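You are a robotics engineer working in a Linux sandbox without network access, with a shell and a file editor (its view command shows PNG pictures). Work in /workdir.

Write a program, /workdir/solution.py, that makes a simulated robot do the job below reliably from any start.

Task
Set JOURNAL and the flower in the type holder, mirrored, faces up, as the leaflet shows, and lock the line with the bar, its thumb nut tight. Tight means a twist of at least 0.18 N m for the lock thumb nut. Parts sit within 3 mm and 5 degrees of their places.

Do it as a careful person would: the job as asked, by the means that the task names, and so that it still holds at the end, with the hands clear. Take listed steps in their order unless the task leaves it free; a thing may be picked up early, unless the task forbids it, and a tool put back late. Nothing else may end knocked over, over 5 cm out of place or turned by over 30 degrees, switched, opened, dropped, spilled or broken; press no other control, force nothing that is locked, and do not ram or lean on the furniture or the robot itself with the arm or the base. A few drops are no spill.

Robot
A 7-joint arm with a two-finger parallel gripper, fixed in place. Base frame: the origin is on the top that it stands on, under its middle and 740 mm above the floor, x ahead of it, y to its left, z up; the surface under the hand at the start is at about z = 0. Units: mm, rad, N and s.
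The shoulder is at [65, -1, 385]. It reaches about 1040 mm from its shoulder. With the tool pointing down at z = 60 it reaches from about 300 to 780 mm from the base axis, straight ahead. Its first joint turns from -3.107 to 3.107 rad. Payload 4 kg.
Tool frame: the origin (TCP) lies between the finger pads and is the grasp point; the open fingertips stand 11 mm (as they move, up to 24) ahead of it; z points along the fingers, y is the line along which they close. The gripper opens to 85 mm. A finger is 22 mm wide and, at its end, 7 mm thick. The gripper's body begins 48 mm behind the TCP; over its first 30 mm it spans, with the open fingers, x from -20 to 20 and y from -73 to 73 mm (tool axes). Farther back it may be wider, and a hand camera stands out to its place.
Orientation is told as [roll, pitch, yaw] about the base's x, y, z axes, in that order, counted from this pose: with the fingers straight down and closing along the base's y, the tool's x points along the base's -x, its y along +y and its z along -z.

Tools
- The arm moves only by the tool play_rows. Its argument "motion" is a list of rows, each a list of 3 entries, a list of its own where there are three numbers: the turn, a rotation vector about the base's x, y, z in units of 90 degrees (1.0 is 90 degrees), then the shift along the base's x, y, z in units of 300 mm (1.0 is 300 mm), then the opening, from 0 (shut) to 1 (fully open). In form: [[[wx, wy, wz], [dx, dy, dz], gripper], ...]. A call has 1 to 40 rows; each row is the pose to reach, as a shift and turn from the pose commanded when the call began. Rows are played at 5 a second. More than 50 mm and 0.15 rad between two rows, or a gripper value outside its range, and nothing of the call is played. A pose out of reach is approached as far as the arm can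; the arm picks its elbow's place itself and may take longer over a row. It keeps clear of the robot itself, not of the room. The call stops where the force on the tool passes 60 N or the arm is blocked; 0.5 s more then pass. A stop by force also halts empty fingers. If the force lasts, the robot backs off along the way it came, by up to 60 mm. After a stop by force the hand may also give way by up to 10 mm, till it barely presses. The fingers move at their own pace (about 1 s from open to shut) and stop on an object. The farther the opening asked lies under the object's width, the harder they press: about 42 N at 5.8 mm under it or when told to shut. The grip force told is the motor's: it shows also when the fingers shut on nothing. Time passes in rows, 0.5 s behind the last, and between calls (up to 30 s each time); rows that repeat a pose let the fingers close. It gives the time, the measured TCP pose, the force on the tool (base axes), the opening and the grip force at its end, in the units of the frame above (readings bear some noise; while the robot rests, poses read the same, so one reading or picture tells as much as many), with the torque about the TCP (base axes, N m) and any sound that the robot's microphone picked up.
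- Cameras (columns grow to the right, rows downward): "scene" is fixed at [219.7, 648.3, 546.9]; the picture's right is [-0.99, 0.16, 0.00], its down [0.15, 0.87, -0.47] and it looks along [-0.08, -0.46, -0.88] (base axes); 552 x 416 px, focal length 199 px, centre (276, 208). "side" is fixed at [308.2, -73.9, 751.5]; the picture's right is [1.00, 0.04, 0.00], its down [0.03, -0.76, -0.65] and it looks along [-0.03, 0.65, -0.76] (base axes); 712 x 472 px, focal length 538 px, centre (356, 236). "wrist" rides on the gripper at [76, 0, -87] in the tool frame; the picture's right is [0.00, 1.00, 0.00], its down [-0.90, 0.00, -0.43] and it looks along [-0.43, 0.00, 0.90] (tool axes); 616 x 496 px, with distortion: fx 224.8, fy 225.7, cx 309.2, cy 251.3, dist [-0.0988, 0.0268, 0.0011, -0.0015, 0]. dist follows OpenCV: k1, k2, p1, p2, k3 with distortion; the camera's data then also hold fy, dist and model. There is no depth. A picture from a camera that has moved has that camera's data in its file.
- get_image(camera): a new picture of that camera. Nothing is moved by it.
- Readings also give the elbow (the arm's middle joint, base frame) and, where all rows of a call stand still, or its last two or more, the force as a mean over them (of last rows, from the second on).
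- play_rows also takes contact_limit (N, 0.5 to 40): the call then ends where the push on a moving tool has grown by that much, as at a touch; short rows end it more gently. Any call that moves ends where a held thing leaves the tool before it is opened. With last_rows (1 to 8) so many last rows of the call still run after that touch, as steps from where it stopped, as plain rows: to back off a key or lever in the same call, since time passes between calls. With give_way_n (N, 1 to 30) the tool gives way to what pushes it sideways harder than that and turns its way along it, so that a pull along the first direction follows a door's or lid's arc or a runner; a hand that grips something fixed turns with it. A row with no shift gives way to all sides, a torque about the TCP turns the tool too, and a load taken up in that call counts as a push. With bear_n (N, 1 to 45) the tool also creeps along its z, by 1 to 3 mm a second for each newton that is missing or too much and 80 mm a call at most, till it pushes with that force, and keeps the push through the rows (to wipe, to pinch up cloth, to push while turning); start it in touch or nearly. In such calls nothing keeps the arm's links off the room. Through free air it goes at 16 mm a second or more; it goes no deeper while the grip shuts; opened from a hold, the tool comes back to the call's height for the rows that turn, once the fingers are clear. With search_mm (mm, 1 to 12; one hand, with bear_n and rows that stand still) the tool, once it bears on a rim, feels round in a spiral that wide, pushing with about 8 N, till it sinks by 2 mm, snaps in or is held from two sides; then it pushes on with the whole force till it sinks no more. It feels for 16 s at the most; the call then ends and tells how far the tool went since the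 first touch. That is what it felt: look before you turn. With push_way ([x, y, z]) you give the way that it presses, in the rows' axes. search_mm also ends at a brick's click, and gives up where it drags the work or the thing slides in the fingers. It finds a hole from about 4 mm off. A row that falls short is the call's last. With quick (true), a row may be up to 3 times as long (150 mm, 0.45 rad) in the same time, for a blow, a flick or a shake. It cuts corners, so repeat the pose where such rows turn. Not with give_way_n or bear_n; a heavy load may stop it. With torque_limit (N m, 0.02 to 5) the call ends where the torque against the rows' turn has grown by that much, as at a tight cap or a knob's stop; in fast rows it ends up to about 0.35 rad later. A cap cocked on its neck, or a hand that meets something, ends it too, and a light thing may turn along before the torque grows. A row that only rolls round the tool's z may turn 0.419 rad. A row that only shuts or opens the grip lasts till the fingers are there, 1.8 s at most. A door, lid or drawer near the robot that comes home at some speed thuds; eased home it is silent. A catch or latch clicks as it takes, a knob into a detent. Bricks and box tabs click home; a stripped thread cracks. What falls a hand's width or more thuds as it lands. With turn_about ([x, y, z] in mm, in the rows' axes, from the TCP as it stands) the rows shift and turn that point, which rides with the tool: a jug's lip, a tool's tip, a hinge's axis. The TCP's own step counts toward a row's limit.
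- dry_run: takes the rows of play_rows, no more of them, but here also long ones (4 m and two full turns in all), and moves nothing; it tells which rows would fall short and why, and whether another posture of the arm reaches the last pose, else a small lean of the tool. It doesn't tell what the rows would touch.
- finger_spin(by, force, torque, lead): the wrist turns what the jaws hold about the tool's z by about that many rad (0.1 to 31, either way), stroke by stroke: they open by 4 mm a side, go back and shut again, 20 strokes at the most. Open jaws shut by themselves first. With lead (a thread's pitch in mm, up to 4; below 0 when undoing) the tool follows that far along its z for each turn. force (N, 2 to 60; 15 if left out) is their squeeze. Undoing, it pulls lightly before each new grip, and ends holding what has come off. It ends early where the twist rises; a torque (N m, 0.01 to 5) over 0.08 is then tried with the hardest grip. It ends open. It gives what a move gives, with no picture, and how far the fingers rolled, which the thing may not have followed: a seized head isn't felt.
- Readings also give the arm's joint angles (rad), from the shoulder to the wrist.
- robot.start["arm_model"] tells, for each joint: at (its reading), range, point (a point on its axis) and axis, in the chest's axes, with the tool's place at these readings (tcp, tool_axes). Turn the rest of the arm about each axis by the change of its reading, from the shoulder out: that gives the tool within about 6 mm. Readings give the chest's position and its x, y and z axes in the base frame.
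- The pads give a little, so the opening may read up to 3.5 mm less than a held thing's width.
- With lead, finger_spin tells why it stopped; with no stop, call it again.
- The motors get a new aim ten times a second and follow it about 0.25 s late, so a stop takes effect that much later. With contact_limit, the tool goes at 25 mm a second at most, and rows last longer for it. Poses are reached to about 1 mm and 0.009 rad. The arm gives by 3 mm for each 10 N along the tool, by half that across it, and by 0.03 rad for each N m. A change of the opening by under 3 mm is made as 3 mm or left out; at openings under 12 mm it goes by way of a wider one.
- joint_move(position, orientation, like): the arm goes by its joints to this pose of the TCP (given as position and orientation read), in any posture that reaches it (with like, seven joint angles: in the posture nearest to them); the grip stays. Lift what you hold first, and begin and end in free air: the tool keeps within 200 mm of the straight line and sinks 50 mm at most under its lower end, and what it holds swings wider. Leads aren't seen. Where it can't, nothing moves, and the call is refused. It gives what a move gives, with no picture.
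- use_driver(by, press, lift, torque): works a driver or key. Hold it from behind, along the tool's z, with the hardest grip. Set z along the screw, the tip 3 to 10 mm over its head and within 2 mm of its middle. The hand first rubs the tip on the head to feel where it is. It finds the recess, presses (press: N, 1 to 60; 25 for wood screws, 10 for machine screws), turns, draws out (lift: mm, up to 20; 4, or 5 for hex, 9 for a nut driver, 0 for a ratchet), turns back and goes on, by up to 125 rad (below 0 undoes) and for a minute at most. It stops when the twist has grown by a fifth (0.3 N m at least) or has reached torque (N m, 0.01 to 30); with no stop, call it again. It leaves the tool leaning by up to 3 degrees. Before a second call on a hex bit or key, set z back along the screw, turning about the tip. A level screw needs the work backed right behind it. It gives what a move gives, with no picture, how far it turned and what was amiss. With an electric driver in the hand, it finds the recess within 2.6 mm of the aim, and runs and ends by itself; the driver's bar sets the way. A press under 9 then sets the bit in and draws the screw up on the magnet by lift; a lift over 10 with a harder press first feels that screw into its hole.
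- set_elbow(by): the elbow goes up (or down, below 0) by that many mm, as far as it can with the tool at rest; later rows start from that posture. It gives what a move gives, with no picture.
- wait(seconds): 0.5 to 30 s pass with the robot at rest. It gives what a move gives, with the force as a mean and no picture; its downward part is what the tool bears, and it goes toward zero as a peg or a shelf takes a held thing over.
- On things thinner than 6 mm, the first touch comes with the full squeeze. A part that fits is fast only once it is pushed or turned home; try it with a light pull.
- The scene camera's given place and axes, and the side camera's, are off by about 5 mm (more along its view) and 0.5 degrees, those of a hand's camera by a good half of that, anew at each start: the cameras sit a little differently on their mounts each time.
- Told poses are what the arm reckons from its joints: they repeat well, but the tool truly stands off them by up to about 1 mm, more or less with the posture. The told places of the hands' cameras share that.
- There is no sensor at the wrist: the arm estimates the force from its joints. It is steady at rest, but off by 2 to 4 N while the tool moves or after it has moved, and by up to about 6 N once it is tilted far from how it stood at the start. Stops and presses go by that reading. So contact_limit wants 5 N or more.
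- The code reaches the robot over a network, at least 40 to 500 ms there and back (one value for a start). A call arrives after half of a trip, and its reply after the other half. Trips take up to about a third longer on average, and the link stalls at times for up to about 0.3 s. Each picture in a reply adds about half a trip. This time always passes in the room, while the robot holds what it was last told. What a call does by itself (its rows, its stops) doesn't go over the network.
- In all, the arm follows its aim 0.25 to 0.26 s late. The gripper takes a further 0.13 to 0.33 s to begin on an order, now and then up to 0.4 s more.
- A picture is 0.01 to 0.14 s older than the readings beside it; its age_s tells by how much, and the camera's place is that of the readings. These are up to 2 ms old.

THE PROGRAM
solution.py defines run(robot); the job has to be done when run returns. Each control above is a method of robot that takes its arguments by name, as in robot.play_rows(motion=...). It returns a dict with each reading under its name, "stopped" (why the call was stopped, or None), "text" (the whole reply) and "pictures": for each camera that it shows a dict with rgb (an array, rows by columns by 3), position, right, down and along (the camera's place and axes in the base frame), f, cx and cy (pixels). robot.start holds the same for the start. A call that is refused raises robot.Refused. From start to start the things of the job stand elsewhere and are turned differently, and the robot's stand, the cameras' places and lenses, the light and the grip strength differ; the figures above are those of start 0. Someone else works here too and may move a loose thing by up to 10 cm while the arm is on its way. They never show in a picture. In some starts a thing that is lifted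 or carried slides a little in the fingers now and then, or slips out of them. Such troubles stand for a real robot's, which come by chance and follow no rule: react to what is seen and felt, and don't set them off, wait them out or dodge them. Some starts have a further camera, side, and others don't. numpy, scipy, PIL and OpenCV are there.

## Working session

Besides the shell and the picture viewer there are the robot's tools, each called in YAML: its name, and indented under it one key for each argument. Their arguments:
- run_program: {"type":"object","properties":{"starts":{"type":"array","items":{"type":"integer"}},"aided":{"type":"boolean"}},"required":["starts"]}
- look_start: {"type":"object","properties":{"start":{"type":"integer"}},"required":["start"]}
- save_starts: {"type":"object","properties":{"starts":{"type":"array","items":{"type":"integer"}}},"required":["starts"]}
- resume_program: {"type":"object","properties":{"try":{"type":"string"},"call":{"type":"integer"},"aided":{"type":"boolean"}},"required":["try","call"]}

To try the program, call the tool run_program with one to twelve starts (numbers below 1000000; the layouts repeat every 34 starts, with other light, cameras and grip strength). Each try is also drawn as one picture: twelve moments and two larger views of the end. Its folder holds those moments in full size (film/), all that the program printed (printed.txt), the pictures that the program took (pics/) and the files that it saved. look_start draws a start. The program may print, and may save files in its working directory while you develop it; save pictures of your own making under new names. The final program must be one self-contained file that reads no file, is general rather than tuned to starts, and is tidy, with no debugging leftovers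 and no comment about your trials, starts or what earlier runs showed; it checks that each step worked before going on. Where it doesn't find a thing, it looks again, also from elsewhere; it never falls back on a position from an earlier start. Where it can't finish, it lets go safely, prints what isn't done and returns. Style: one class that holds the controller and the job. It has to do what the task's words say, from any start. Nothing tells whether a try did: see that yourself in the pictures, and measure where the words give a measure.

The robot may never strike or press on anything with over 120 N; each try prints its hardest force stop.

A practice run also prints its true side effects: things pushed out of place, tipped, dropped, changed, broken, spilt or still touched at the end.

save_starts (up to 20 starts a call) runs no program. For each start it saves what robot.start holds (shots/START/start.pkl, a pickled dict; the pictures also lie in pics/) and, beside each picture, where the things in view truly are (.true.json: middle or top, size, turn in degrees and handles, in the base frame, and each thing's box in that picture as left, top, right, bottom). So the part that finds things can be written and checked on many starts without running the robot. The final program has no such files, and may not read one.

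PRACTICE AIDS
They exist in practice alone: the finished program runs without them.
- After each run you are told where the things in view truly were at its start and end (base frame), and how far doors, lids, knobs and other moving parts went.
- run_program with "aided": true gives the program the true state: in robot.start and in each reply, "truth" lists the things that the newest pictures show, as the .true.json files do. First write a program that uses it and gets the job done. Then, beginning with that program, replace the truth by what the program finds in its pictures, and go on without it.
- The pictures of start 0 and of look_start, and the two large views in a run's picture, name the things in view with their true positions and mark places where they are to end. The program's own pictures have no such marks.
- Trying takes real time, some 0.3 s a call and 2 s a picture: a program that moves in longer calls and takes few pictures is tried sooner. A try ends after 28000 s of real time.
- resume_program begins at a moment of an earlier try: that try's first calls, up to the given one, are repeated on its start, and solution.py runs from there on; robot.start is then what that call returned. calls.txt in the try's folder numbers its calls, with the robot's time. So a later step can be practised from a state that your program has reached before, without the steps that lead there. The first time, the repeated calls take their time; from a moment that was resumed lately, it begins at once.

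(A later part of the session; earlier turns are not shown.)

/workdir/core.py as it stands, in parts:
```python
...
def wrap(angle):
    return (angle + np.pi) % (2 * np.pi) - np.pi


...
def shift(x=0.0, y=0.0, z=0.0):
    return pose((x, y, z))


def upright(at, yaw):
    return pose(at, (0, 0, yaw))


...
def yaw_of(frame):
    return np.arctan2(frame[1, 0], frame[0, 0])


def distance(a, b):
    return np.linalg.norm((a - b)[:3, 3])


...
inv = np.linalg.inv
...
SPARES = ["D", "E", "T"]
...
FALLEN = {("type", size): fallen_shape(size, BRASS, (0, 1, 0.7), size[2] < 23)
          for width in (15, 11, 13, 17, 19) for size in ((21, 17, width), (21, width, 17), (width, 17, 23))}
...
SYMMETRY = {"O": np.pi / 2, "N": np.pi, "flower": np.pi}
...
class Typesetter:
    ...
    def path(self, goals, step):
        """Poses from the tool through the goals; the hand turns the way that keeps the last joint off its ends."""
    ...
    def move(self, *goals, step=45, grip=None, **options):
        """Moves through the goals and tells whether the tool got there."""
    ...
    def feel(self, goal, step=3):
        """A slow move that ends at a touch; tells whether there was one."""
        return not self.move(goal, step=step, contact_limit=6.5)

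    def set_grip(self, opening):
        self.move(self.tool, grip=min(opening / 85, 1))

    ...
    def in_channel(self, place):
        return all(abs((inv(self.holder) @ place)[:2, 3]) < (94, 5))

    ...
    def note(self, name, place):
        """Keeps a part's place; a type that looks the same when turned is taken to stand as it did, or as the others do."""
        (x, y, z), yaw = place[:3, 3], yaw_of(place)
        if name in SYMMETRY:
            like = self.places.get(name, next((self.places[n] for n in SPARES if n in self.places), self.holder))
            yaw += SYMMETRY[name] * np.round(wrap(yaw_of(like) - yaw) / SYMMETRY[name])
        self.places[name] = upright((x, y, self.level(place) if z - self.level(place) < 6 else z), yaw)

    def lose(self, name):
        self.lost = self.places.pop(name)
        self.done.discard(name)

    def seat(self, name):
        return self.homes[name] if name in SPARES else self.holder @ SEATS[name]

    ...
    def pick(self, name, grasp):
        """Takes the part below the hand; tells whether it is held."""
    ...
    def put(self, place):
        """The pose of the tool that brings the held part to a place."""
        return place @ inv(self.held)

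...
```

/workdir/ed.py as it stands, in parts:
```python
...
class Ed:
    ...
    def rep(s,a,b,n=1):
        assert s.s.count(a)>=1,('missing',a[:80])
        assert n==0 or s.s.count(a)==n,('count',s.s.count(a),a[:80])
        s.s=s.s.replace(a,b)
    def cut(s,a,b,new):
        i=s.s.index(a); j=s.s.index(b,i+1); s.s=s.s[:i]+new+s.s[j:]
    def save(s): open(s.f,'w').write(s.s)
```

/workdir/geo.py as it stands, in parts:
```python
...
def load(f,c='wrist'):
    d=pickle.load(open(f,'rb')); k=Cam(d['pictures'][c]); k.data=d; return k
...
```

```bash
cd /workdir && sed -n 420,800p core.py
```

```text
def fit_holder(views, holder):
    """Fits the holder's pose and the error of the camera's mount to the holder's edges in views from above."""
    points, normals, signs = holder_edges()
    spread = np.r_[20, 20, 0.5, 0.1, [5] * 3, [0.008] * 3, ([0.4] * 3 + [0.001] * 3) * len(views)]

    def unpack(x):
        x = x * spread
        mount = pose(x[4:7], x[7:10])
        return holder @ upright(x[:3], x[3]), mount, [v.told @ mount @ pose(e[:3], e[3:]) for v, e in zip(views, x[10:].reshape(-1, 6))]

    def misses(x):
        frame, _, cameras = unpack(x)
        return np.concatenate([((project(v, apply(frame, points[ok]), camera) - pixels[ok]) * across[ok]).sum(1)
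                               for v, camera, (pixels, across, ok) in zip(views, cameras, edges)])

    def residuals(x):
        r = misses(x) / (0.15 * reach)
        return np.r_[np.sign(r) * np.sqrt(2 * np.log1p(r * r / 2)), x]

    x = np.zeros(len(spread))
    for reach in (18, 9, 4, 2.5, 1.5):
        frame, _, cameras = unpack(x)
        edges = [find_edges(v, camera, apply(frame, points), normals @ frame[:3, :3].T, signs, reach) for v, camera in zip(views, cameras)]
        for _, _, ok in edges:
            ok &= (signs > 0) | (reach < 5)
        x = least_squares(residuals, x, max_nfev=10).x
    frame, mount, _ = unpack(x)
    return frame, mount, (abs(misses(x)) < 0.6).sum() / (len(views) * len(points))


class Failure(Exception):
    """The job cannot go on."""


class Slip(Exception):
    """The part has left the fingers."""


class Blocked(Exception):
    """The held part could not be taken where it was meant to go."""


class Typesetter:
    def __init__(self, robot):
        self.robot = robot
        self.reading = robot.start
        self.tool = self.measured()
        self.grip = 1.0
        self.mount_error = np.eye(4)
        self.mount = np.eye(4)
        self.pictures = 0
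        self.holder = self.case = self.held = None
        self.places = {}  # where each part was last seen
        self.homes = {}  # where each type was first seen
        self.done = set()  # the parts seen in their seats
        self.lost = None  # near where something has to be looked for
        self.dismissed = []  # places where a closer look found nothing to take
        self.failed = []  # poses of the tool at which a grasp has failed
        self.line_checked = True
        self.tight = False
        self.bare = np.zeros((2 * MAP_REACH // MAP_STEP + 1,) * 2, bool)
        self.seen = self.bare.copy()

    # ------------------------------------------------------------ moving and looking

    def measured(self):
        turn = Rotation.from_euler("xyz", self.reading["orientation"]).as_rotvec()
        return pose(self.reading["position"], turn) @ pose(turn=(0, np.pi, 0))

    def rows(self, poses, grip):
        return [[list(turn_of(p @ inv(self.tool)) / (np.pi / 2)), list((p - self.tool)[:3, 3] / 300), grip] for p in poses]

    def path(self, goals, step):
        """Poses from the tool through the goals; the hand turns the way that keeps the last joint off its ends."""
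        poses, start, joint = [], self.tool, self.reading["joint angles"][6]
        for goal in goals:
            swing = wrist_twist(goal) - joint - wrap(wrist_twist(start) - joint)
            spin = swing + wrap(yaw_of(goal) - yaw_of(start) - swing)
            unspun = goal.copy()
            unspun[:3, :3] = (upright((0, 0, 0), -spin) @ goal)[:3, :3]
            angle = np.hypot(spin, np.linalg.norm(turn_of(unspun @ inv(start))))
            count = int(max(distance(goal, start) / step, angle / 0.135)) + 1
            for share in np.arange(1, count + 1) / count:
                p = blend(start, unspun, share)
                p[:3, :3] = (upright((0, 0, 0), share * spin) @ p)[:3, :3]
                poses.append(p)
            start, joint = goal, wrist_twist(goal)
        return poses

    def move(self, *goals, step=45, grip=None, **options):
        """Moves through the goals and tells whether the tool got there."""
        self.grip = self.grip if grip is None else grip
        poses = self.path(goals, step) + [goals[-1]]
        while poses:
            part, poses = poses[:40], poses[40:]
            self.reading = self.robot.play_rows(motion=self.rows(part, self.grip), **options)
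            stopped = self.reading["stopped"] or "out of reach" in self.reading["text"]
            self.tool = self.measured() if stopped else part[-1]
            if self.held is not None and self.reading["opening"] < self.span - 5:
                raise Slip
            if stopped:
                return False
        return True

    def travel(self, *goals, **options):
        """A move through free air; where the elbow meets the robot's own stand, it is swung aside."""
        for _ in range(3):
            if self.move(*goals, **options) or distance(self.tool, goals[-1]) < 2:
                self.tool = blend(self.tool, self.measured(), 0.25)
                return True
            if "robot's body" not in self.reading["text"]:
                break
            self.reading = self.robot.set_elbow(by=-30)
            self.tool = self.measured()
            goals = goals[int(np.argmin([distance(g, self.tool) for g in goals])):]
        return False

    def feel(self, goal, step=3):
        """A slow move that ends at a touch; tells whether there was one."""
        return not self.move(goal, step=step, contact_limit=6.5)

        self.move(self.tool, grip=min(opening / 85, 1))

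    def reachable(self, *goals):
        poses = self.path(goals, 60)
        return "every row is in reach" in self.robot.dry_run(motion=self.rows(poses[::-(len(poses) // 40 + 1)][::-1], self.grip))["text"]

    def look(self, between_fingers=False):
        picture = self.robot.get_image(camera="wrist")["pictures"]["wrist"]
        axes = Rotation.from_matrix(np.array([picture[k] for k in ("right", "down", "along")]).T)
        told = pose(picture["position"], axes.as_rotvec())
        self.pictures += 1
        self.mount = blend(self.mount, inv(self.measured()) @ told, 1 / self.pictures)
        return Record(rgb=picture["rgb"], tint=np.log(picture["rgb"].astype(np.float32) + 12) @ TINT, told=told,
                      camera=told @ self.mount_error, tool=told @ inv(self.mount), last_row=400 if between_fingers else 272, dist=picture["dist"],
                      focal=np.array([picture["f"], picture["fy"]]), centre=np.array([picture["cx"], picture["cy"]]))

    def over(self, point, height, yaw=None, ahead=76):
        """A pose at that height with the point in front of the fingers, leaning as far as the arm's reach needs."""
        yaw = bearing(point) if yaw is None else yaw
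        for lean in sorted(np.arange(-0.7, 0.71, 0.05), key=abs):
            tool = hand(point, yaw, lean) @ shift(-ahead, 0, -height)
            if 275 < stretch(tool) < 715:
                return tool
        return hand(point, yaw) @ shift(-ahead, 0, -height)

    # ------------------------------------------------------------ the holder

    def locate_holder(self):
        """Looks round from close to the base, clear of the walls, then measures the holder and the camera's mount."""
        side = bearing(self.tool[:3, 3])
        joint = self.reading["joint angles"][6]
        self.travel(upright(self.tool[:3, 3], -np.sign(joint)) @ pose(turn=turn_of(self.tool)))
        for swing, yaw in ((0, 0), (0, 0.9), (0, -0.9), (-0.5, -0.9), (0.5, 0.9), (-1.0, -0.9), (1.0, 0.9)):
            at = apply(upright(SHOULDER * [1, 1, 0], side + swing), (340, 0, 320))
            self.travel(hand(at, side + swing + yaw, 0.2))
            found = spot_holder(self.look())
            if found.score > 0.72 and self.measure_holder(found.pose):
                return
        raise Failure("the type holder was not found")

    def measure_holder(self, holder):
        yaw = yaw_of(holder)
        yaw += np.pi * (abs(wrap(yaw - bearing(holder[:3, 3]))) > 1.7)
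        twist = wrap(yaw - bearing(holder[:3, 3]))
        self.travel(hand(holder[:3, 3], yaw) @ shift(-50, 0, -300))
        overview = self.look()
        found = spot_holder(overview)
        if found.score < 0.75 or distance(found.pose, holder) > 40:
            return False
        holder, views = match(overview, HOLDER, found.pose, 6, 1.2, degrees(-2, 2, 0.5))[0].pose, []
        for turn, back, height in ((0, 55, 190), (1.5, 76, 140), (1.5, 76, 110), (-1.5, 76, 110)):
            turn = np.clip(turn, -2.2 - twist, 2.2 - twist)
            self.travel(hand(apply(holder, (0, -8, 0)), yaw + turn) @ shift(-back, 0, -height))
            views.append(self.look())
        holder, mount_error, agreement = fit_holder(views, holder)
        if agreement < 0.7:
            return False
        self.holder, self.mount_error, self.work_yaw = holder, mount_error, yaw
        overview.camera = overview.told @ mount_error
        beside = flatten(overview, overview.tint, holder, (160, 80), 5)[0]
        self.table = np.median(beside[np.r_[:5, -5:0]], (0, 1))
        self.map_table(overview)
        for name, turns in (("bar", degrees(0, 170, 10)), ("nut", [0])):
            found = match(overview, SHAPES[name], shift(*overview.camera[:2, 3]), 420, 2, turns)[0]
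            if found.score > 0.82:
                self.note(name, found.pose)
        return True

    # ------------------------------------------------------------ what lies where

    def in_channel(self, place):
        return all(abs((inv(self.holder) @ place)[:2, 3]) < (94, 5))

    def level(self, place):
        """The height of what a thing at that place stands on."""
        if all(abs((inv(self.holder) @ place)[:2, 3]) < (119.5, 34.6)):
            return self.holder[2, 3] + (FLOOR if self.in_channel(place) else 28)
        return 5 * (self.case is not None and all(abs((inv(self.case) @ place)[:2, 3]) < (100, 82.5)))

    def note(self, name, place):
        """Keeps a part's place; a type that looks the same when turned is taken to stand as it did, or as the others do."""
        (x, y, z), yaw = place[:3, 3], yaw_of(place)
        if name in SYMMETRY:
            like = self.places.get(name, next((self.places[n] for n in SPARES if n in self.places), self.holder))
            yaw += SYMMETRY[name] * np.round(wrap(yaw_of(like) - yaw) / SYMMETRY[name])
        self.places[name] = upright((x, y, self.level(place) if z - self.level(place) < 6 else z), yaw)

    def lose(self, name):
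        self.lost = self.places.pop(name)
        self.done.discard(name)

    def seat(self, name):
        return self.homes[name] if name in SPARES else self.holder @ SEATS[name]

    def seated(self, name, slack=1.0):
        off = inv(self.seat(name)) @ self.places[name]
        if name in SPARES:
            return np.linalg.norm(off[:3, 3]) < 25 and abs(yaw_of(off)) < 0.35
        return np.linalg.norm(off[:3, 3]) < 1.2 * slack and (name == "nut" or abs(yaw_of(off)) < 0.07 * slack)

    def map_table(self, view):
        """Notes where a view from high up shows bare table."""
        flat, seen = flatten(view, cv2.GaussianBlur(view.tint, (0, 0), 1.5), np.eye(4), (MAP_REACH,) * 2, MAP_STEP)
        self.seen |= seen
        self.bare |= binary_opening(seen & (abs(flat - self.table)[..., :2].max(-1) < 0.035), np.ones((5, 5)))

    def look_for_case(self):
        for turn in (0, 0.9, -0.9, 2, -2):
            centre = self.holder @ upright((0, 0, 0), turn) @ shift(250)
            toward = wrap(yaw_of(centre) - self.work_yaw)
            if abs(toward) < 1.5:
                self.travel(hand(apply(centre, (-150, 0, 290)), yaw_of(centre), 0.3))
            else:
                self.travel(hand(apply(centre, (-150, 0, 290)), yaw_of(centre) + np.pi))
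            view = self.look()
            self.map_table(view)
            found = match(view, CASE, centre @ shift(z=-centre[2, 3]), 250, 5, degrees(0, 175, 5))[0]
            if found.score > 0.64:
                self.case = refine([view], CASE, found.pose, (5, 5, 0, 0, 0, 0.1), 2).pose
                return

    def footing(self, view, spot):
        """Where something stands that was seen as if it stood on the table at a spot."""
        higher = blend(spot, view.camera, 33 / view.camera[2, 3])
        spot = higher if self.level(higher) > 5 else spot
        return shift(*spot[:2, 3], self.level(spot))

    def in_the_open(self, spots):
        """Those spots that do not lie on some large unknown thing."""
        heights = self.unknown_heights()
        return [spot for spot in spots if heights[tuple(self.cells(spot[None, :2, 3])[0, ::-1])] < 65]

    def note_types(self, view, near, reach):
        """Notes the types that stand round a point and forgets those that have gone."""
        spots = brass_spots(self.without_types(view, self.done & set(LINE)), near, reach, self.table)
        types = read_types(view, self.in_the_open(self.footing(view, spot) for spot in spots))
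        for name in sorted(set(TYPES) - self.done | set(SPARES), key=lambda n: n in SYMMETRY):
            if name in types:
                self.note(name, types[name])
                self.homes.setdefault(name, self.places[name])
            elif name in self.places and distance(self.places[name], near) < reach - 10:
                if clear_of_hand(view, project(view, apply(self.places[name], block(20, 20, 23)))).all():
                    del self.places[name]
        self.done -= set(SPARES)
        self.done |= {name for name in SPARES if name in self.places and self.seated(name)}

    def without_types(self, view, names=TYPES):
        """A view with standing types painted out."""
        tint = view.tint.copy()
        for name in set(names) & set(self.places):
            outline = project(view, apply(self.places[name], block(*SHAPES[name].size, 2)))
            cv2.fillConvexPoly(tint, cv2.convexHull(np.round(outline).astype(np.int32)), self.table.tolist())
        return Record(**dict(vars(view), tint=tint))

    def suspects(self, view, names, near):
        """Spots in a view where one of these shapes may lie, the likeliest first."""
        view, found = self.without_types(view), []
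        for name in names:
            for f in match(view, SHAPES[name], shift(*near[:2, 3]), 260, 1.5, [0] if name == "nut" else degrees(0, 165, 15), 3):
                if f.score > 0.6 and stands_out(view, SHAPES[name], f.pose, self.table):
                    found.append(f)
        return self.in_the_open(self.footing(view, f.pose) for f in sorted(found, key=lambda f: -f.score))

    def view_from(self, tools):
        """A view from the easiest of these poses, unless all are crowded or out of reach."""
        crowding = self.crowding(None)
        for cost, tool in sorted(((strain(tool) + 3 * crowding(tool, 85 * self.grip), tool) for tool in tools), key=lambda t: t[0]):
            if cost < 3 and self.reachable(tool) and self.travel(tool):
                return self.look()

    def inspect(self, names, spot):
        """Looks at a spot from above and from both ends of what lies there, and notes which of these shapes it is, if any."""
        above = self.view_from(self.over(spot[:3, 3], 105, bearing(spot[:3, 3]) + turn) for turn in degrees(-120, 120, 30))
        if above is None:
            return False
        if names[0] in FALLEN:
            self.note_types(above, spot, 30)
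            if any(distance(self.places[name], spot) < 14 for name in TYPES if name in self.places):
                return True
        plain = self.without_types(above)
        guesses = {name: match(plain, SHAPES[name], spot, 30, 1, [0] if name == "nut" else degrees(0, 170, 10))[0] for name in names}
        best = max(guesses.values(), key=lambda guess: guess.score)
        views, point = [above], (*best.pose[:2, 3], self.level(best.pose))
        for end in (1, -1) if best.score > 0.6 else ():
            views.append(self.view_from(self.over(point, 95, yaw_of(best.pose) + side * np.pi / 2, 60) @ shift(0, 135 * side * end) for side in (1, -1)))
        views = [view for view in views if view is not None]
        options, plain = [], [self.without_types(view) for view in views]
        for (name, guess), lift, turn in product(guesses.items(), (0, 14, 28) if point[2] > 5 else (0,), (0, np.pi) if "bar" in names else (0,)):
            near = upright((*guess.pose[:2, 3], point[2] + lift), yaw_of(guess.pose) + turn)
            options.append((refine(plain, SHAPES[name], near, (4, 4, 6 * (len(views) > 1), 0, 0, 0.3), 0.8), name))
        found, name = max(options, key=lambda option: option[0].score)
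        if found.score < 0.66 or not -8 < found.pose[2, 3] < (70 if point[2] > 5 else 25):
            return False
        on_side = name in FALLEN and FALLEN[name].on_side
        self.note(name, face_to_front(views, SHAPES[name], found.pose, self.table) if on_side else found.pose)
        return True

    def lookouts(self, name, lost):
        """Points round which a part may lie, the likeliest first, and the side to look from."""
        if lost is not None:
            yield lost, 0
        if name in TYPES:
            self.look_for_case()
            if self.case is not None:
                yield from ((self.case, 0), (self.case, -1.2))
        inward = upright(SHOULDER, bearing(self.holder[:3, 3])) @ shift(300)
        points = [self.holder, inward, self.holder @ shift(-150, -130), self.holder @ shift(130, -130), lost]
        points += [(self.holder if lost is None else lost) @ shift(x, y) for x, y, _ in ring(190, 0, count=6)]
        for turn in (0, 1.2, -1.2):
            yield from ((point, turn) for point in points + [self.case] if point is not None)

    def search(self, name):
        """Looks for a part until it is seen standing, or something is seen that has fallen over."""
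        kind, lost, self.lost = "type" if name in TYPES else name, self.lost, None
        names = [name] * (kind != "type") + [key for key in FALLEN if key[0] == kind]
        self.travel(raised(self.tool, max(0, 150 - self.tool[2, 3])))
        for count, (place, turn) in enumerate(self.lookouts(name, lost)):
            near = shift(*place[:2, 3])
            view = self.view_from([self.over(near[:3, 3], 180, bearing(near[:3, 3]) + turn, 35)])
            if view is None:
                continue
            self.map_table(view)
            if kind == "type":
                self.note_types(view, near, 150)
            for spot in self.suspects(view, names[:2], near):
                wanted = name not in self.places or kind == "type" and any(n not in self.places for n in TYPES)
                if wanted and all(np.linalg.norm((spot - other)[:2, 3]) > 20 for other in self.dismissed):
                    if not self.inspect(names, spot):
                        self.dismissed.append(spot)
                    if self.fallen():
                        return
            if name in self.places and (count > 0 or lost is None or all(n in self.places for n in self.homes)):
                return
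        raise Failure(f"the {name} was not found")

    def fallen(self):
        return next((name for name in self.places if name in FALLEN), None)

    def sight(self, name):
        """Measures a part that should lie just below the hand; tells whether it does."""
        view, near = self.look(between_fingers=True), self.places[name]
        shape = (IN_HOLDER if self.in_channel(near) else SHAPES)[name]
        found = match(view, shape, near, 14, 0.7, [0] if name == "nut" else degrees(-24, 24, 8))[0]
        ways = [found.pose @ upright((0, 0, 0), turn) for turn in ((0, np.pi) if name == "bar" else (0,))]
        found = max((refine([view], shape, way, (3, 3, 0, 0, 0, 0.3 * (name != "nut"))) for way in ways), key=lambda f: f.score)
        if name in TYPES:
            found.score = max(found.score, refine([view], FACES[name], found.pose, (1, 1, 0, 0, 0, 0.1)).score - 0.1)
        if found.score < 0.72:
            return False
        self.note(name, found.pose)
        return True

    def check_line(self):
        """Looks over the types that are set; those that seem out of place will be looked at closely."""
        self.line_checked = True
        if "bar" in self.done or not self.done & set(LINE):
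            return
```

```bash
cd /workdir && sed -n 800,1100p core.py; echo ------; cat debug.py; echo ------; cat dev.py; echo -----; cat mk.sh ed.py summ.py hl.sh dv.py
```

```text
            return
        self.travel(raised(self.tool, max(0, 130 - self.tool[2, 3])), self.over(apply(self.holder, (35, 0, FLOOR)), 110, self.work_yaw, 45))
        view = self.look()
        for name in self.done & set(LINE):
            found = refine([view], FACES[name], self.places[name], (3, 3, 0, 0, 0, 0.2))
            self.note(name, found.pose)
            if found.score < 0.65 or not self.seated(name, 1.7):
                self.done.discard(name)

    # ------------------------------------------------------------ planning

    def obstacles(self, but):
        """Boxes (frame of the foot, size) round all that is known to stand on the table."""
        boxes = [ROBOT_BASE] + [(self.holder @ shift(x, y), size) for x, y, size in HOLDER_BOXES]
        boxes += [(self.case @ shift(x, y), size) for x, y, size in CASE_BOXES if self.case is not None]
        return boxes + [(place, SHAPES[name].size) for name, place in self.places.items() if name != but]

    @staticmethod
    def cells(points):
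        return np.round((np.clip(points[:, :2], -MAP_REACH, MAP_REACH) + MAP_REACH) / MAP_STEP).astype(np.int32)

    def height_map(self, boxes, margin):
        heights = np.zeros(self.bare.shape, np.float32)
        for top, corners in sorted(((frame[2, 3] + size[2], apply(frame, block(*size, margin))) for frame, size in boxes), key=lambda b: b[0]):
            cv2.fillConvexPoly(heights, cv2.convexHull(self.cells(corners)), float(top))
        return heights

    def unknown_heights(self):
        """A map of how high the things may be that are neither bare table nor known: they are taken to rise steeply."""
        unknown = binary_opening(self.seen & ~self.bare & (self.height_map(self.obstacles(None), 20) == 0), np.ones((5, 5)))
        return np.minimum(2 * MAP_STEP * (distance_transform_edt(unknown) - distance_transform_edt(~unknown) + 2), 280)

    def crowding(self, name):
        """A function that rates how near the hand, at a pose and opening, comes to things other than the named part."""
        boxes, heights = [(inv(frame), np.multiply(size, (0.5, 0.5, 1))) for frame, size in self.obstacles(name)], self.unknown_heights()

        def rate(tool, opening):
            points = apply(tool, hand_points(opening))
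            gaps = np.array([np.linalg.norm(np.maximum(abs(apply(frame, points)) - half, 0), axis=1).min() for frame, half in boxes])
            column, row = self.cells(points).T
            return (0.04 * np.maximum(6 - gaps, 0) ** 2 + 5 * (gaps < 0.3)).sum() + 0.04 * max(0, (heights[row, column] - points[:, 2]).max())

        return rate

    def rank(self, name, place, options, crowding):
        """The cost and the grasp for each option that is within reach with the part at that place, the easiest first."""
        ranked = []
        for grasp in options:
            tool = place @ grasp.tool
            at_seat = 0 if name == "nut" or name in FALLEN else strain(self.seat(name) @ grasp.tool)
            grasp.fits = grasp.fits and at_seat < 2
            cost = 2 * abs(grasp.lean) + strain(tool) + strain(tool @ HOVER) + (at_seat if grasp.fits else 1.5)
            if cost < 10:
                cost += sum(np.linalg.norm(turn_of(tool @ inv(other))) < 0.2 and distance(tool, other) < 20 for other in self.failed)
                ranked.append((cost + crowding(tool, grasp.span + 16), grasp))
        return sorted(ranked, key=lambda option: option[0])

    def plan(self, name):
        """The easiest grasp that the arm can reach."""
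        place = self.places[name]
        options = [grasp for _, grasp in self.rank(name, place, grasps(name), self.crowding(name))]
        if not options:
            raise Failure("a part lies out of reach")
        return next((g for g in options[:40] if self.reachable(place @ g.tool @ HOVER, place @ g.tool)), options[0])

    def free_spot(self, name, grasp):
        """A pose on bare table near the held part, from which, unless it is tipped over there, it can be taken in a fitting way."""
        now, crowding = self.tool @ self.held, self.crowding(name)
        room = MAP_STEP * distance_transform_edt(self.bare & (self.height_map(self.obstacles(name), 10) == 0))
        y, x = np.indices(room.shape) * MAP_STEP - MAP_REACH
        cost = np.hypot(x - now[0, 3], y - now[1, 3]) + 8 * np.maximum(90 - room, 0) + 10 * np.maximum(abs(np.hypot(x - SHOULDER[0], y) - 450) - 80, 0)
        fitting, options = [g for g in grasps(name) if g.fits and g.lean == 0], []
        for turn in degrees(0, 345, 15):
            spot = upright((x.flat[cost.argmin()], y.flat[cost.argmin()], 0), turn)
            tool = self.put(spot @ grasp.tipped)
            for later, way in [(0, grasp)] if grasp.fits else self.rank(name, spot, fitting, crowding)[:1]:
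                options.append((strain(tool) + crowding(tool, self.span + 10) + later, spot, [tool] + [spot @ way.tool] * (way is not grasp)))
        options.sort(key=lambda option: option[0])
        return next((spot for _, spot, tools in options if self.reachable(*tools)), options[0][1]) @ grasp.tipped

    # ------------------------------------------------------------ handling

    def pick(self, name, grasp):
        """Takes the part below the hand; tells whether it is held."""
        tool = self.places[name] @ grasp.tool
        if not self.feel(tool @ shift(z=-40), 20) and (not self.feel(tool, 5) or distance(self.tool, tool) < 3):
            self.set_grip(0)
            if -3.5 < self.reading["opening"] - grasp.span < (4 if name in FALLEN else 1.5):
                self.held, self.span, self.part = inv(self.tool) @ self.places[name], grasp.span, name
                return True
            self.set_grip(grasp.span + 16)
        self.move(self.tool @ shift(z=-70))
        return False

    def put(self, place):
        """The pose of the tool that brings the held part to a place."""
        return place @ inv(self.held)

    def carry(self, place, above=None):
        """Takes the held part over a place, just clear of what stands on the way, then to that height above it."""
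        heights = np.maximum(self.height_map(self.obstacles(self.part), CLEARANCE), np.minimum(self.unknown_heights(), 70))
        load, foot = np.vstack([hand_points(self.span), apply(self.held, block(*SHAPES[self.part].size))]), (self.tool @ self.held)[2, 3]
        height = foot + CLEARANCE * (foot - self.places[self.part][2, 3] < CLEARANCE)
        for tool in [self.tool] + self.path([self.put(place)], 8):
            points = apply(tool, load)
            column, row = self.cells(points).T
            height = max(height, (heights[row, column] - points[:, 2]).max() + (tool @ self.held)[2, 3] + CLEARANCE)
        goals = [raised(self.tool, height - foot), raised(self.put(place), height - place[2, 3])]
        if not self.travel(*goals, *[raised(self.put(place), above)] if above else (), step=25):
            raise Blocked

    def gauge(self, level=None):
        """Measures how the part sits in the fingers; level is the height of its foot, where a touch has told that."""
        view, shape = self.look(between_fingers=True), IN_HAND[self.part]
        near = view.tool @ self.held
        near[2, 3] = near[2, 3] if level is None else level
        found = refine([view], shape, match(view, shape, near, 8, 0.5, [0])[0].pose, (3, 1, 0, 0, 0, 0), 0.4)
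        if found.score > 0.6:
            self.held[[0, 2], 3] = (inv(view.tool) @ found.pose)[[0, 2], 3]

    def lower(self, place, beyond=3):
        """Lowers the held part at a place until it touches; gives how far above the place it stopped."""
        self.feel(raised(self.put(place), -beyond))
        height = (self.measured() @ self.held)[2, 3] - place[2, 3]
        self.move(raised(self.put(place), height + 0.2))
        return height

    def let_go(self):
        self.note(self.part, self.tool @ self.held)
        self.held = None
        self.set_grip(self.span + 10)
        self.move(self.tool @ shift(z=-25), raised(self.tool @ shift(z=-25), 50))

    def put_down(self, place):
        self.carry(place, 14)
        self.lower(place, 12)
        self.let_go()

    def drop_off(self):
        """Sets the held part down on whatever lies below it."""
        now = self.tool @ self.held
        self.lower(raised(now, -now[2, 3]))
        self.let_go()
        self.lose(self.part)

    def set_type(self):
        """Stands the held type in the channel, coming from the side, and slides it up to the line as far as the fingers allow."""
        seat = self.seat(self.part)

        def short():
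            out = overhang(self.part, inv(self.held))
            return out + 0.7 if out > 0.2 and self.part != LINE[0] else 0

        off = inv(self.holder) @ self.places[self.part]
        if not self.in_channel(self.places[self.part]) or abs(yaw_of(off)) > 0.2 or off[0, 3] < STUD:
            self.carry(seat @ shift(-short() - 8, 65 * np.sign(off[1, 3] - 60)))
            self.carry(seat @ shift(-short() - 8), 30)
            self.gauge()
            for side in (0, 1.5, -1.5):
                entry = seat @ shift(-short() - 8, side)
                self.move(raised(self.put(entry), 16))
                if self.lower(entry) < 7:
                    break
        self.gauge(seat[2, 3])
        self.feel(raised(self.put(seat @ shift(-short())), 0.4), 2)
        self.let_go()

    def set_bar(self):
        """Lowers the held bar over the stud."""
        seat = self.seat("bar")
        self.carry(seat, STUD_TOP + 7 - FLOOR)
        self.gauge()
        for off in ((0, 0), (0, 0), (1, 0), (-1, 0), (0, 1), (0, -1)):
            self.move(raised(self.put(seat @ shift(*off)), STUD_TOP + 5 - FLOOR))
            if self.lower(seat @ shift(*off)) < 6:
                break
            self.gauge(self.holder[2, 3] + STUD_TOP)
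        self.let_go()

    def set_nut(self):
        """Brings the held nut onto the tip of the stud and screws it down."""
        self.held = self.held @ upright((0, 0, 0), yaw_of(self.tool) - yaw_of(self.tool @ self.held))
        tip = upright(apply(self.holder, (STUD, 0, STUD_TOP)), self.work_yaw)
        self.carry(tip, 9)
        self.gauge()
        for _ in range(3):
            self.move(raised(self.put(tip), 4))
            if self.lower(tip, 7) < -1.5:
                break
            self.gauge(tip[2, 3])
        self.held = None
        self.screw()

    def screw(self):
        """Turns the nut under the hand until it is tight."""
        tool = hand(apply(self.holder, (STUD, 0, FLOOR + 38)), self.work_yaw)
        for _ in range(10):
            self.reading = self.robot.finger_spin(by=12.6, force=15, torque=0.3, lead=1.25)
            self.tool, why = self.measured(), self.reading["stopped"] or ""
            self.tight = "rose to the torque" in why
            self.move(tool, grip=0.5)
            if why:
                break
        self.places["nut"] = self.seat("nut")
        self.move(raised(self.tool, 75))

    # ------------------------------------------------------------ the job

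    def handle(self, name, grasp):
        """Takes the held part where it belongs, or puts it down so that it can be taken in a better way."""
        if name in FALLEN or not grasp.fits:
            self.put_down(self.free_spot(name, grasp))
        elif name in SPARES:
            self.put_down(self.homes[name])
        else:
            {"bar": self.set_bar, "nut": self.set_nut}.get(name, self.set_type)()
        if name in FALLEN:
            self.lose(name)

    def step(self, name):
        """Looks at a part from close up and, unless it is in its seat, handles it once."""
        expected, grasp = self.places[name], self.plan(name)
        if not self.travel(expected @ grasp.tool @ HOVER, grip=(grasp.span + 16) / 85):
            self.failed.append(expected @ grasp.tool)
        elif name not in FALLEN and not self.sight(name):
            self.lose(name)
        elif name not in FALLEN and self.seated(name) and (name != "nut" or self.tight):
            self.done.add(name)
            self.line_checked &= name != LINE[-1]
        elif distance(expected, self.places[name]) < 6 and abs(yaw_of(inv(expected) @ self.places[name])) < 0.2:
            if not self.pick(name, grasp):
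                self.failed.append(expected @ grasp.tool)
                if name in FALLEN:
                    self.lose(name)
                return
            self.failed.clear()
            try:
                try:
                    self.handle(name, grasp)
                except Blocked:
                    self.drop_off()
            except Slip:
                self.places[name], self.held, self.line_checked = self.tool @ self.held, None, False
                self.lose(name)

    def todo(self):
        return [name for name in list(SEATS) + [n for n in SPARES if n in self.homes] if name not in self.done]

    def run(self):
        try:
            self.locate_holder()
            for _ in range(150):
                if not self.line_checked:
                    self.check_line()
                if not self.todo():
                    break
                name = self.fallen() or self.todo()[0]
                if name in self.places and (self.lost is None or name in FALLEN):
                    self.step(name)
                else:
                    self.search(name)
        except Failure as failure:
            print(f"Stopped: {failure}.")
        if self.todo():
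            print(f"Not in place: {', '.join(self.todo())}.")
        self.travel(raised(self.tool, max(0, 220 - self.tool[2, 3])))


def run(robot):
    Typesetter(robot).run()
------


# ======== debug appendix
import pickle, builtins, time, inspect, traceback
np.set_printoptions(precision=2, suppress=True, linewidth=200)
def log(*a):
    with open("log.txt", "a") as f: builtins.print(*a, file=f)
def ps(T): return '(%.1f %.1f %.1f|%.1f t%.1f)' % (*T[:3, 3], np.degrees(yaw_of(T)), np.degrees(np.arccos(min(1, abs(T[2, 2])))))
TN = {n: 'letter %s type' % n.lower() for n in 'JOURNALDET'}; TN.update(flower='flower type', bar='lock bar', nut='lock thumb nut')
LIMIT = 520
class Spy:
    def __init__(s, r): s.r = r; s.start = r.start; s.Refused = r.Refused; s.n = 0; s.truth = {}; s.pic = 0; s.job = None
    def __getattr__(s, name):
        f = getattr(s.r, name)
        def g(**kw):
            assert s.n < LIMIT, 'limit'
            r = f(**kw); s.n += 1
            who = '<'.join([x.function for x in inspect.stack(0)[1:6] if x.function not in ('move', 'look', 'run', '<module>', 'w', 'dlook', '<genexpr>', 'step', 'handle', 'view_from')][:2])
            for t in r.get('truth') or []: s.truth[t['name']] = t
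            if name == 'get_image':
                s.pic += 1; s.raw = r; log(s.n, 'pic', s.pic, who)
            elif name == 'dry_run':
                if 'every row is in reach' not in r['text']: log(s.n, 'dry', r['text'][:200].replace('\n', ' '))
            else:
                ex = [l[:200] for l in r['text'].split('\n') if l.split(':')[0] not in ('time_s','position','orientation','wrist_force','torque','opening','gripper_force','joint angles','elbow','chest position','chest axes',"joints allow a turn about the tool's z of",'stops so far','mean force')]
                e = ''
                if name == 'play_rows': e = 'e' + str(np.round(np.array(r['position']) - s.job.tool[:3, 3] - 300 * np.array(kw['motion'][-1][1]), 1))
                log(s.n, '%.0fs' % r['time_s'], name if name != 'play_rows' else '', who, r['position'], e, 'F', r['wrist_force'], 'o', r['opening'], r['gripper_force'], 'j7 %.1f' % r['joint angles'][6], ex or '')
            return r
        return g
_look = Typesetter.look
def dlook(self, *a, **k):
    v = _look(self, *a, **k); d = {k: x for k, x in vars(v).items() if k != 'tint'}; d['truth'] = self.robot.raw.get('truth')
    d.update(holder=self.holder, cmd=self.tool, held=None if self.held is None else self.held.copy(), places=dict(self.places), case=self.case, mount=self.mount, mount_error=self.mount_error, table=getattr(self, 'table', None), part=getattr(self, 'part', None), who=[x.function for x in inspect.stack(0)[1:3] if x.function != 'view_from'][0])
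    pickle.dump(d, open('v%03d.pkl' % self.robot.pic, 'wb')); return v
Typesetter.look = dlook
_fit = fit_holder
def fit_holder(views, holder):
    r = _fit(views, holder); log('FIT', ps(r[0]), 'mount', r[1][:3, 3], turn_of(r[1]) * 1000, 'agree %.2f' % r[2]); return r
_refine = refine
LAST = []
def refine(*a, **k):
    r = _refine(*a, **k); LAST.append(round(float(r.score), 2)); return r
def truths(self): return {t['name']: t for t in self.robot.raw.get('truth') or []}
def tpose(t): return upright(np.array(t['centre'][:2] + [t['foot_top_z'][0]]), np.radians(t['yaw']))
def tru(self, name):
    T = truths(self)
    if name in FALLEN and T and name in self.places:
        t = min((T[TN[n]] for n in TN if TN[n] in T), key=lambda t: distance(tpose(t), self.places[name]), default=None)
    else: t = T.get(TN.get(name))
    if not t: return ''
    return 'TRUE ' + (t['name'] if name in FALLEN else '') + ps(inv(self.holder) @ tpose(t)) + ' tilt %s' % t['tilt'] + (' top %s' % t['foot_top_z'][1] if t['tilt'] else '')
def gdev(s):
    t = truths(s).get(TN[s.part])
    return '' if not t else 'dev %s' % (inv(s.holder)[:3, :3] @ (s.measured() @ s.held - tpose(t))[:3, 3])
def wrapm(name, after, before=None):
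    f = getattr(Typesetter, name)
    def w(self, *a, **k):
        LAST.clear()
        if before: before(self, *a)
        r = f(self, *a, **k); log('  ', name.upper(), *after(self, r, *a)); return r
    setattr(Typesetter, name, w)
def head(s, n):
    n = (s.todo() or ['-'])[0]
    if n != getattr(s, 'cur', None): s.cur = n; log('=====', n)
def hp(s, n): return ps(inv(s.holder) @ s.places[n]) if n in s.places else None
wrapm('sight', lambda s, r, n, *a: (n, r, LAST[:], hp(s, n), tru(s, n)))
wrapm('gauge', lambda s, r, *a: (s.part, LAST[:], ps(inv(s.holder) @ s.measured() @ s.held), 'held', s.held[:3, 3], tru(s, s.part), gdev(s)))
wrapm('plan', lambda s, r, n, *a: (n, 'lean %.2f turn %.0f' % (r.lean, np.degrees(yaw_of(r.tool))), 'fits' if r.fits else 'STAGE'), head)
wrapm('search', lambda s, r, n: (n, hp(s, n), 'missing', [n for n in TN if n not in s.places], s.fallen()), head)
wrapm('look_for_case', lambda s, r: (s.case is not None and ps(inv(s.holder) @ s.case), LAST[:]))
wrapm('lower', lambda s, r, *a: ('%.1f' % r,))
wrapm('free_spot', lambda s, r, *a: (ps(inv(s.holder) @ r), ps(s.put(r))))
wrapm('suspects', lambda s, r, *a: [ps(inv(s.holder) @ p) for p in r])
wrapm('inspect', lambda s, r, *a: (r, sorted(LAST)[::-1][:4], s.fallen(), s.fallen() and (hp(s, s.fallen()), tru(s, s.fallen()))))
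wrapm('check_line', lambda s, r: (LAST[:], [n for n in LINE if n in s.done]))
_ftf = face_to_front
def face_to_front(views, shape, place, table):
    out = []
    for way in (place, place @ upright((0, 0, 0), np.pi)):
        end = way @ pose((shape.size[0] / 2, 0, shape.size[2] / 2), (0, np.pi / 2, 0)); view = max(views, key=lambda v: (inv(end) @ v.camera)[2, 3])
        out.append('%.0f: %.2f' % ((inv(end) @ view.camera)[2, 3], np.percentile((flatten(view, view.tint, end, (shape.size[2] / 2 - 2, shape.size[1] / 2 - 2), 0.5)[0] - table) @ (1, 0.5, 0), 35)))
    log('   ENDS', *out); return _ftf(views, shape, place, table)
def run(robot):
    s = Spy(robot); s.job = Typesetter(s)
    try: s.job.run()
    except Exception: log(traceback.format_exc()); print('CRASH', traceback.format_exc()[-300:])
    log('END', s.job.todo(), 'cpu %.0f' % time.process_time())
------

# ======== fake drops
DROPS = ['J', 'O']
STOP = 'U'
_carry = Typesetter.carry
def fcarry(self, place, above=None):
    if not hasattr(self, 'rng'): self.rng = np.random.default_rng(int(abs(self.robot.start['position'][0]) * 10)); self.drops = list(DROPS)
    if self.part in self.drops:
        self.drops.remove(self.part); r = self.rng
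        up = raised(self.tool, 45); share = r.uniform(0.05, 0.9)
        at = up[:3, 3] + share * (self.put(place) - up)[:3, 3] * [1, 1, 0]
        tilted = pose(turn=r.normal(size=3) * [0.35, 0.35, 0.3]) @ up; tilted[:3, 3] = at + [0, 0, 20]
        self.travel(up, tilted); self.move(self.tool, grip=0.6); self.move(raised(self.tool, 40), raised(up, 60), step=25) if False else None
        log('FAKE drop', self.part, ps(inv(self.holder) @ self.tool @ self.held))
        raise Slip
    return _carry(self, place, above)
Typesetter.carry = fcarry
_todo = Typesetter.todo
Typesetter.todo = lambda self: [n for n in _todo(self) if n in SPARES or list(SEATS).index(n) < list(SEATS).index(STOP)]
-----
#!/bin/bash
cd /workdir
if [ "$1" = final ]; then cp core.py solution.py; else cat core.py debug.py ${1:-dev.py} > solution.py; fi
python -c "import ast;ast.parse(open('solution.py').read())"
import sys
class Ed:
    def __init__(s,f='core.py'): s.f=f; s.s=open(f).read()
    def rep(s,a,b,n=1):
        assert s.s.count(a)>=1,('missing',a[:80])
        assert n==0 or s.s.count(a)==n,('count',s.s.count(a),a[:80])
        s.s=s.s.replace(a,b)
    def cut(s,a,b,new):
        i=s.s.index(a); j=s.s.index(b,i+1); s.s=s.s[:i]+new+s.s[j:]
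    def save(s): open(s.f,'w').write(s.s)
import sys,glob,re
for d in sorted(glob.glob(f'/workdir/runs/{sys.argv[1]}*'),key=lambda d:int(d.split('start')[1].split('_')[0])):
    try: L=open(d+'/log.txt').read()
    except Exception: continue
    out=[]
    for blk in L.split('===== ')[1:]:
        n=blk.split('\n')[0]; s=n[:3]+':'
        for l in blk.split('\n'):
            if 'set_grip<pick' in l: s+='p' if float(re.search(r' o ([-\d.]+)',l)[1])>5 and 'o 3' not in l else 'x'
            if 'SEARCH' in l: s+='S'
            if 'INSPECT' in l: s+='i'
            if 'FREE_SPOT' in l: s+='g'
            if 'left the tool' in l or 'FAKE' in l: s+='!'
            if 'SIGHT' in l and 'False' in l: s+='?'
            if 'blocked' in l and ' dry ' not in l: s+='B'
            if 'out of reach' in l and ' dry ' not in l: s+='R'
            if 'feel<pick' in l and 'stopped' in l: s+='c'
            if 'finger_spin' in l: s+='T' if 'rose to' in l else 't'
            m=re.search(r'GAUGE.* dev \[ *([-\d.]+) +([-\d.]+) +([-\d.]+)',l)
            if m and max(abs(float(m[1])),abs(float(m[3])))>1.6: s+='(%s,%s)'%(m[1],m[3])
            m=re.search(r'LOWER ([-\d.]+)',l)
            if m and (abs(float(m[1]))>1.8 or n=='nut'): s+='[%s]'%m[1]
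        k=len(re.findall(' dry ',blk)); out.append(s+('d%d'%k if k else ''))
    print(d.split('/')[-1],' '.join(out),'|',L.strip().split('\n')[-1][:60], 'CRASH' if 'Traceback' in L else '')
#!/bin/bash
# high-level lines of a log
grep -v '^[0-9]* [0-9]*s  \(travel\|let_go\|set_grip<let\|lower<\|feel<pick.*j7 [-0-9.]* $\)\|^[0-9]* pic' /workdir/runs/$1/log.txt | sed -n "${2:-1},${3:-40}p" | cut -c1-${4:-200}
import pickle,glob,cv2,numpy as np
from core import *
from mont import mont
def V(run,n):
    d=sorted(glob.glob(f'/workdir/runs/{run}*'),key=len)[0] if not run.startswith('/') else run
    v=Record(**pickle.load(open(f'{d}/v{n:03d}.pkl','rb')));  v.last_row=getattr(v,"last_row",272); v.tint=np.log(v.rgb.astype(np.float32)+12)@TINT; return v
def ps(T): return '(%.1f %.1f %.1f | %.1f t%.1f)' % (*T[:3, 3], np.degrees(yaw_of(T)), np.degrees(np.arccos(min(1, abs(T[2, 2])))))
np.set_printoptions(precision=2, suppress=True, linewidth=200)
def big(v,k=2,h=330): return cv2.resize(v.rgb[:h,:,::-1],None,fx=k,fy=k,interpolation=cv2.INTER_CUBIC)
def dots(im,uv,k=2,c=(0,255,0)):
    for u in uv: cv2.circle(im,tuple(np.round(((u+.5)*k-.5)*16).astype(int)),14,c,-1,16,4)
S13=[68,70,71,73,77,78,79,82,84,96,99,101]
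def last(s,run='013'):
    n=len(glob.glob(f'/workdir/runs/{run}_start{s}/v*.pkl')); return n
def T13(s): return pickle.load(open(f'/workdir/runs/013_start{s}/truth.pkl','rb'))
def tp(t): 
    return upright(np.array(t['centre'])*[1,1,0]+[0,0,t['centre'][2]-t['size'][2]/2],np.radians(t['yaw']))
NAMES=dict(zip('JOURNAL*DET',['letter %s type'%c for c in 'journal']+['flower type']+['letter %s type'%c for c in 'det']))
TN = {n: 'letter %s type' % n.lower() for n in 'JOURNALDET'}; TN.update(flower='flower type', bar='lock bar', nut='lock thumb nut')
def views(run):
    d=sorted(glob.glob(f'/workdir/runs/{run}*'),key=len)[0]
    for f in sorted(glob.glob(d+'/v*.pkl')):
        v=V(d,int(f[-7:-4])); v.n=int(f[-7:-4]); yield v
def truep(v,name):
    t={t['name']:t for t in v.truth or []}.get(TN[name])
    return None if t is None else upright(np.array(t['centre'][:2]+[t['foot_top_z'][0]]),np.radians(t['yaw']))
```

```bash
cd /workdir && cp dev.py dev_drops.py && : > dev.py && for d in runs/015* runs/017*; do echo $d $(grep 'set_grip<pick' $d/log.txt | sed 's/.* o \([-0-9.]*\) \([-0-9.]*\).*/\1/' | head -24 | tr '\n' ' '); done; grep -n "PLAN\|set_grip<pick" runs/017_start3/log.txt | sed 's/\[.* o / o /' | cut -c1-90 | head -50; python - <<'E'
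import pickle
s=pickle.load(open('/workdir/shots/0/start.pkl','rb')) if __import__('os').path.exists('/workdir/shots/0/start.pkl') else None
print(s and s['arm_model'])
E
```

```text
runs/015_start0 16.8 16.8 16.8
runs/015_start1 16.8 16.8 17.2 17.2 17.2 16.8 16.8 16.8 16.8 24.8
runs/015_start14 16.8 17.2 17.2 17.2 16.8 16.8 16.8 16.8 16.8 16.8 24.4
runs/015_start2 16.7 16.7 16.7 17.3 0.0 32.7 16.7 16.7 16.7 16.7 16.7 24.3 24.3
runs/015_start26 16.8 16.8 17.2 0.0 32.8 16.8 16.8 16.8 16.8 16.8 16.8 24.4
runs/015_start28 16.8 17.2
runs/017_start3 16.6 23.3 33.3 23.7 33.7 23.3 17.0 16.6 16.6 16.6 16.6 17.0 16.6 16.6 17.0 17.0 17.0 17.0 16.6 0.0 32.9 0.0 32.9
runs/017_start4 17.3 23.1 33.3 20.4 16.7 17.3 17.3 23.1 33.3 23.1 33.3 23.1 17.3 16.3
runs/017_start6 16.8 29.1 33.2 16.8 23.2 17.2 16.8 16.8 23.2 16.4 16.4
24:   PLAN J lean 0.40 turn 0 fits
30:25 50s  set_grip<pick  o 16.6 25.2 j7 -0.5 
46:   PLAN ('type', (21, 17, 13)) lean 0.15 turn 180 STAGE
61:   PLAN ('type', (17, 17, 23)) lean 0.45 turn 0 STAGE
65:57 120s  set_grip<pick  o 23.3 24.7 j7 1.6 
66:58 122s  set_grip<pick  o 33.3 0.0 j7 1.6 
82:   PLAN ('type', (15, 17, 23)) lean 0.65 turn 0 STAGE
86:78 155s  set_grip<pick  o 23.7 24.9 j7 1.7 
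87:79 156s  set_grip<pick  o 33.7 0.1 j7 1.7 
109:   PLAN ('type', (21, 17, 13)) lean 0.45 turn -90 STAGE
113:104 191s  set_grip<pick  o 23.3 24.7 j7 1.5 
126:   PLAN J lean 0.00 turn 0 fits
152:   PLAN ('type', (21, 17, 11)) lean 0.00 turn 0 fits
156:143 274s  set_grip<pick  o 17.0 24.6 j7 0.7 
169:   PLAN J lean 0.00 turn 180 fits
175:159 299s  set_grip<pick  o 16.6 24.4 j7 2.4 
187:   PLAN J lean 0.00 turn 180 fits
193:174 323s  set_grip<pick  o 16.6 25.1 j7 3.1 
206:   PLAN J lean 0.00 turn 0 fits
212:190 348s  set_grip<pick  o 16.6 24.9 j7 -0.1 
226:   PLAN J lean 0.00 turn 0 fits
231:   PLAN O lean 0.10 turn 0 fits
237:209 373s  set_grip<pick  o 16.6 24.5 j7 2.5 
262:   PLAN ('type', (21, 15, 17)) lean 0.00 turn 180 STAGE
266:236 413s  set_grip<pick  o 17.0 24.8 j7 0.5 
287:   PLAN ('type', (21, 15, 17)) lean 0.00 turn 180 fits
291:260 449s  set_grip<pick  o 16.6 24.2 j7 1.2 
304:   PLAN O lean 0.00 turn 0 fits
310:276 475s  set_grip<pick  o 16.6 25.0 j7 -0.3 
324:   PLAN O lean 0.00 turn 90 STAGE
330:292 497s  set_grip<pick  o 17.0 24.2 j7 -0.1 
338:   PLAN O lean 0.00 turn 0 fits
344:304 519s  set_grip<pick  o 17.0 24.9 j7 -1.3 
358:   PLAN O lean 0.00 turn 90 STAGE
364:320 542s  set_grip<pick  o 17.0 24.7 j7 -0.1 
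372:   PLAN O lean 0.00 turn 0 fits
378:332 565s  set_grip<pick  o 17.0 24.5 j7 -1.3 
392:   PLAN O lean 0.00 turn 90 STAGE
398:348 588s  set_grip<pick  o 16.6 24.9 j7 -0.1 
406:   PLAN O lean 0.00 turn 0 fits
412:360 610s  set_grip<pick  o 0.0 14.9 j7 -1.3 
413:361 612s  set_grip<pick  o 32.9 0.0 j7 -1.3 
415:   PLAN O lean 0.00 turn 180 fits
421:368 626s  set_grip<pick  o 0.0 15.1 j7 1.2 
422:369 628s  set_grip<pick  o 32.9 0.1 j7 1.2 
424:   PLAN O lean -0.20 turn 0 fits
433:   PLAN O lean 0.00 turn 0 fits
440:   PLAN O lean -0.20 turn 0 fits
447:   PLAN O lean 0.20 turn 0 fits
454:   PLAN O lean -0.40 turn 0 fits
{'at': [1.34757, 0.41818, -0.08395, 1.6242, 0.03875, 1.09834, 1.69908], 'range': [[-3.05433, 3.05433], [-2.19911, 2.19911], [-3.05433, 3.05433], [0.03491, 2.53073], [-3.05433, 3.05433], [-2.04204, 2.04204], [-3.05433, 3.05433]], 'point': [[60.0, 0.0, -128.3], [65.2, -1.2, 0.0], [90.4, 80.7, 192.3], [103.0, 164.9, 384.8], [120.6, 350.2, 290.6], [132.6, 443.8, 242.6], [132.5, 444.3, 75.2]], 'axis': [[0.0, 0.0, 1.0], [-0.9752, 0.2213, 0.0], [-0.0899, -0.396, -0.9139], [-0.9887, 0.1458, 0.0341], [-0.1148, -0.8842, 0.4528], [-0.9917, 0.1285, -0.0004], [-0.0008, -0.0025, 1.0]], 'slides': [False, False, False, False, False, False, False], 'tcp': [132.6, 444.7, -66.9], 'tool_axes': [[-1.0, 0.0005, -0.0007], [0.0005, 1.0, 0.0025], [0.0008, 0.0025, -1.0]]}
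```

```bash
cd /workdir && cp core.py core_v3.py && python - <<'E'
from ed import Ed
e=Ed()
e.cut('    def note(self, name, place):','    def lose(self','''    def note(self, name, place):
        """Keeps a part's place; a type that looks the same when turned is taken to stand as it did, or as its neighbours do."""
        (x, y, z), yaw, level = place[:3, 3], yaw_of(place), self.level(place)
        if name in SYMMETRY:
            others = [self.places[n] for n in SPARES if n in self.places and not self.in_channel(place)]
            like = self.places.get(name, (others + [self.holder])[0])
            yaw += SYMMETRY[name] * np.round(wrap(yaw_of(like) - yaw) / SYMMETRY[name])
        if name == "nut" and np.linalg.norm((place - self.seat(name))[:2, 3]) < 4:
            level = self.seat(name)[2, 3]
        self.places[name] = upright((x, y, z if name in FALLEN and z > level + 6 else level), yaw)

''')
e.rep('''        self.note(self.part, self.tool @ self.held)
        self.held = None
        self.set_grip''','''        self.places[self.part], self.held = self.tool @ self.held, None
        self.note(self.part, self.places[self.part])
        self.set_grip''')
e.cut('    def pick(self, name, grasp):','    def put(self','''    def pick(self, name, grasp):
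        """Takes the part below the hand; tells whether it is held."""
        tool = self.places[name] @ grasp.tool
        if not self.feel(tool @ shift(z=-40), 20) and (not self.feel(tool, 5) or distance(self.tool, tool) < 3):
            self.set_grip(0)
            width = self.reading["opening"]
            as_seen = -3.5 < width - grasp.span < (4 if name in FALLEN else 1.5)
            if name == "O" and self.toppled and width < 16.5 and grasp.span == 17:
                self.places[name], grasp.fits = self.places[name] @ upright((0, 0, 0), np.pi / 2), False
            if as_seen or name in FALLEN and 8 < width < 28:
                grasp.fits &= as_seen
                self.held, self.span, self.part = inv(self.tool) @ self.places[name], width, name
                return True
            self.set_grip(grasp.span + 16)
        self.move(self.tool @ shift(z=-70))
        return False

''')
e.rep('''        self.tight = False
''','''        self.toppled = False  # whether a type has been stood up again: an O may then stand crosswise
        self.tight = False
''')
e.rep('''        if name in FALLEN:
            self.lose(name)

    def step''','''        if name in FALLEN:
            self.toppled = True
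            self.lose(name)

    def step''')
e.save()
d=Ed('debug.py')
d.rep("'j7 %.1f' % r['joint angles'][6]","'j %.1f %.1f %.1f j7 %.1f' % (r['joint angles'][2], *r['joint angles'][4:])")
d.save()
E
./mk.sh
```

```text
(no output)
```

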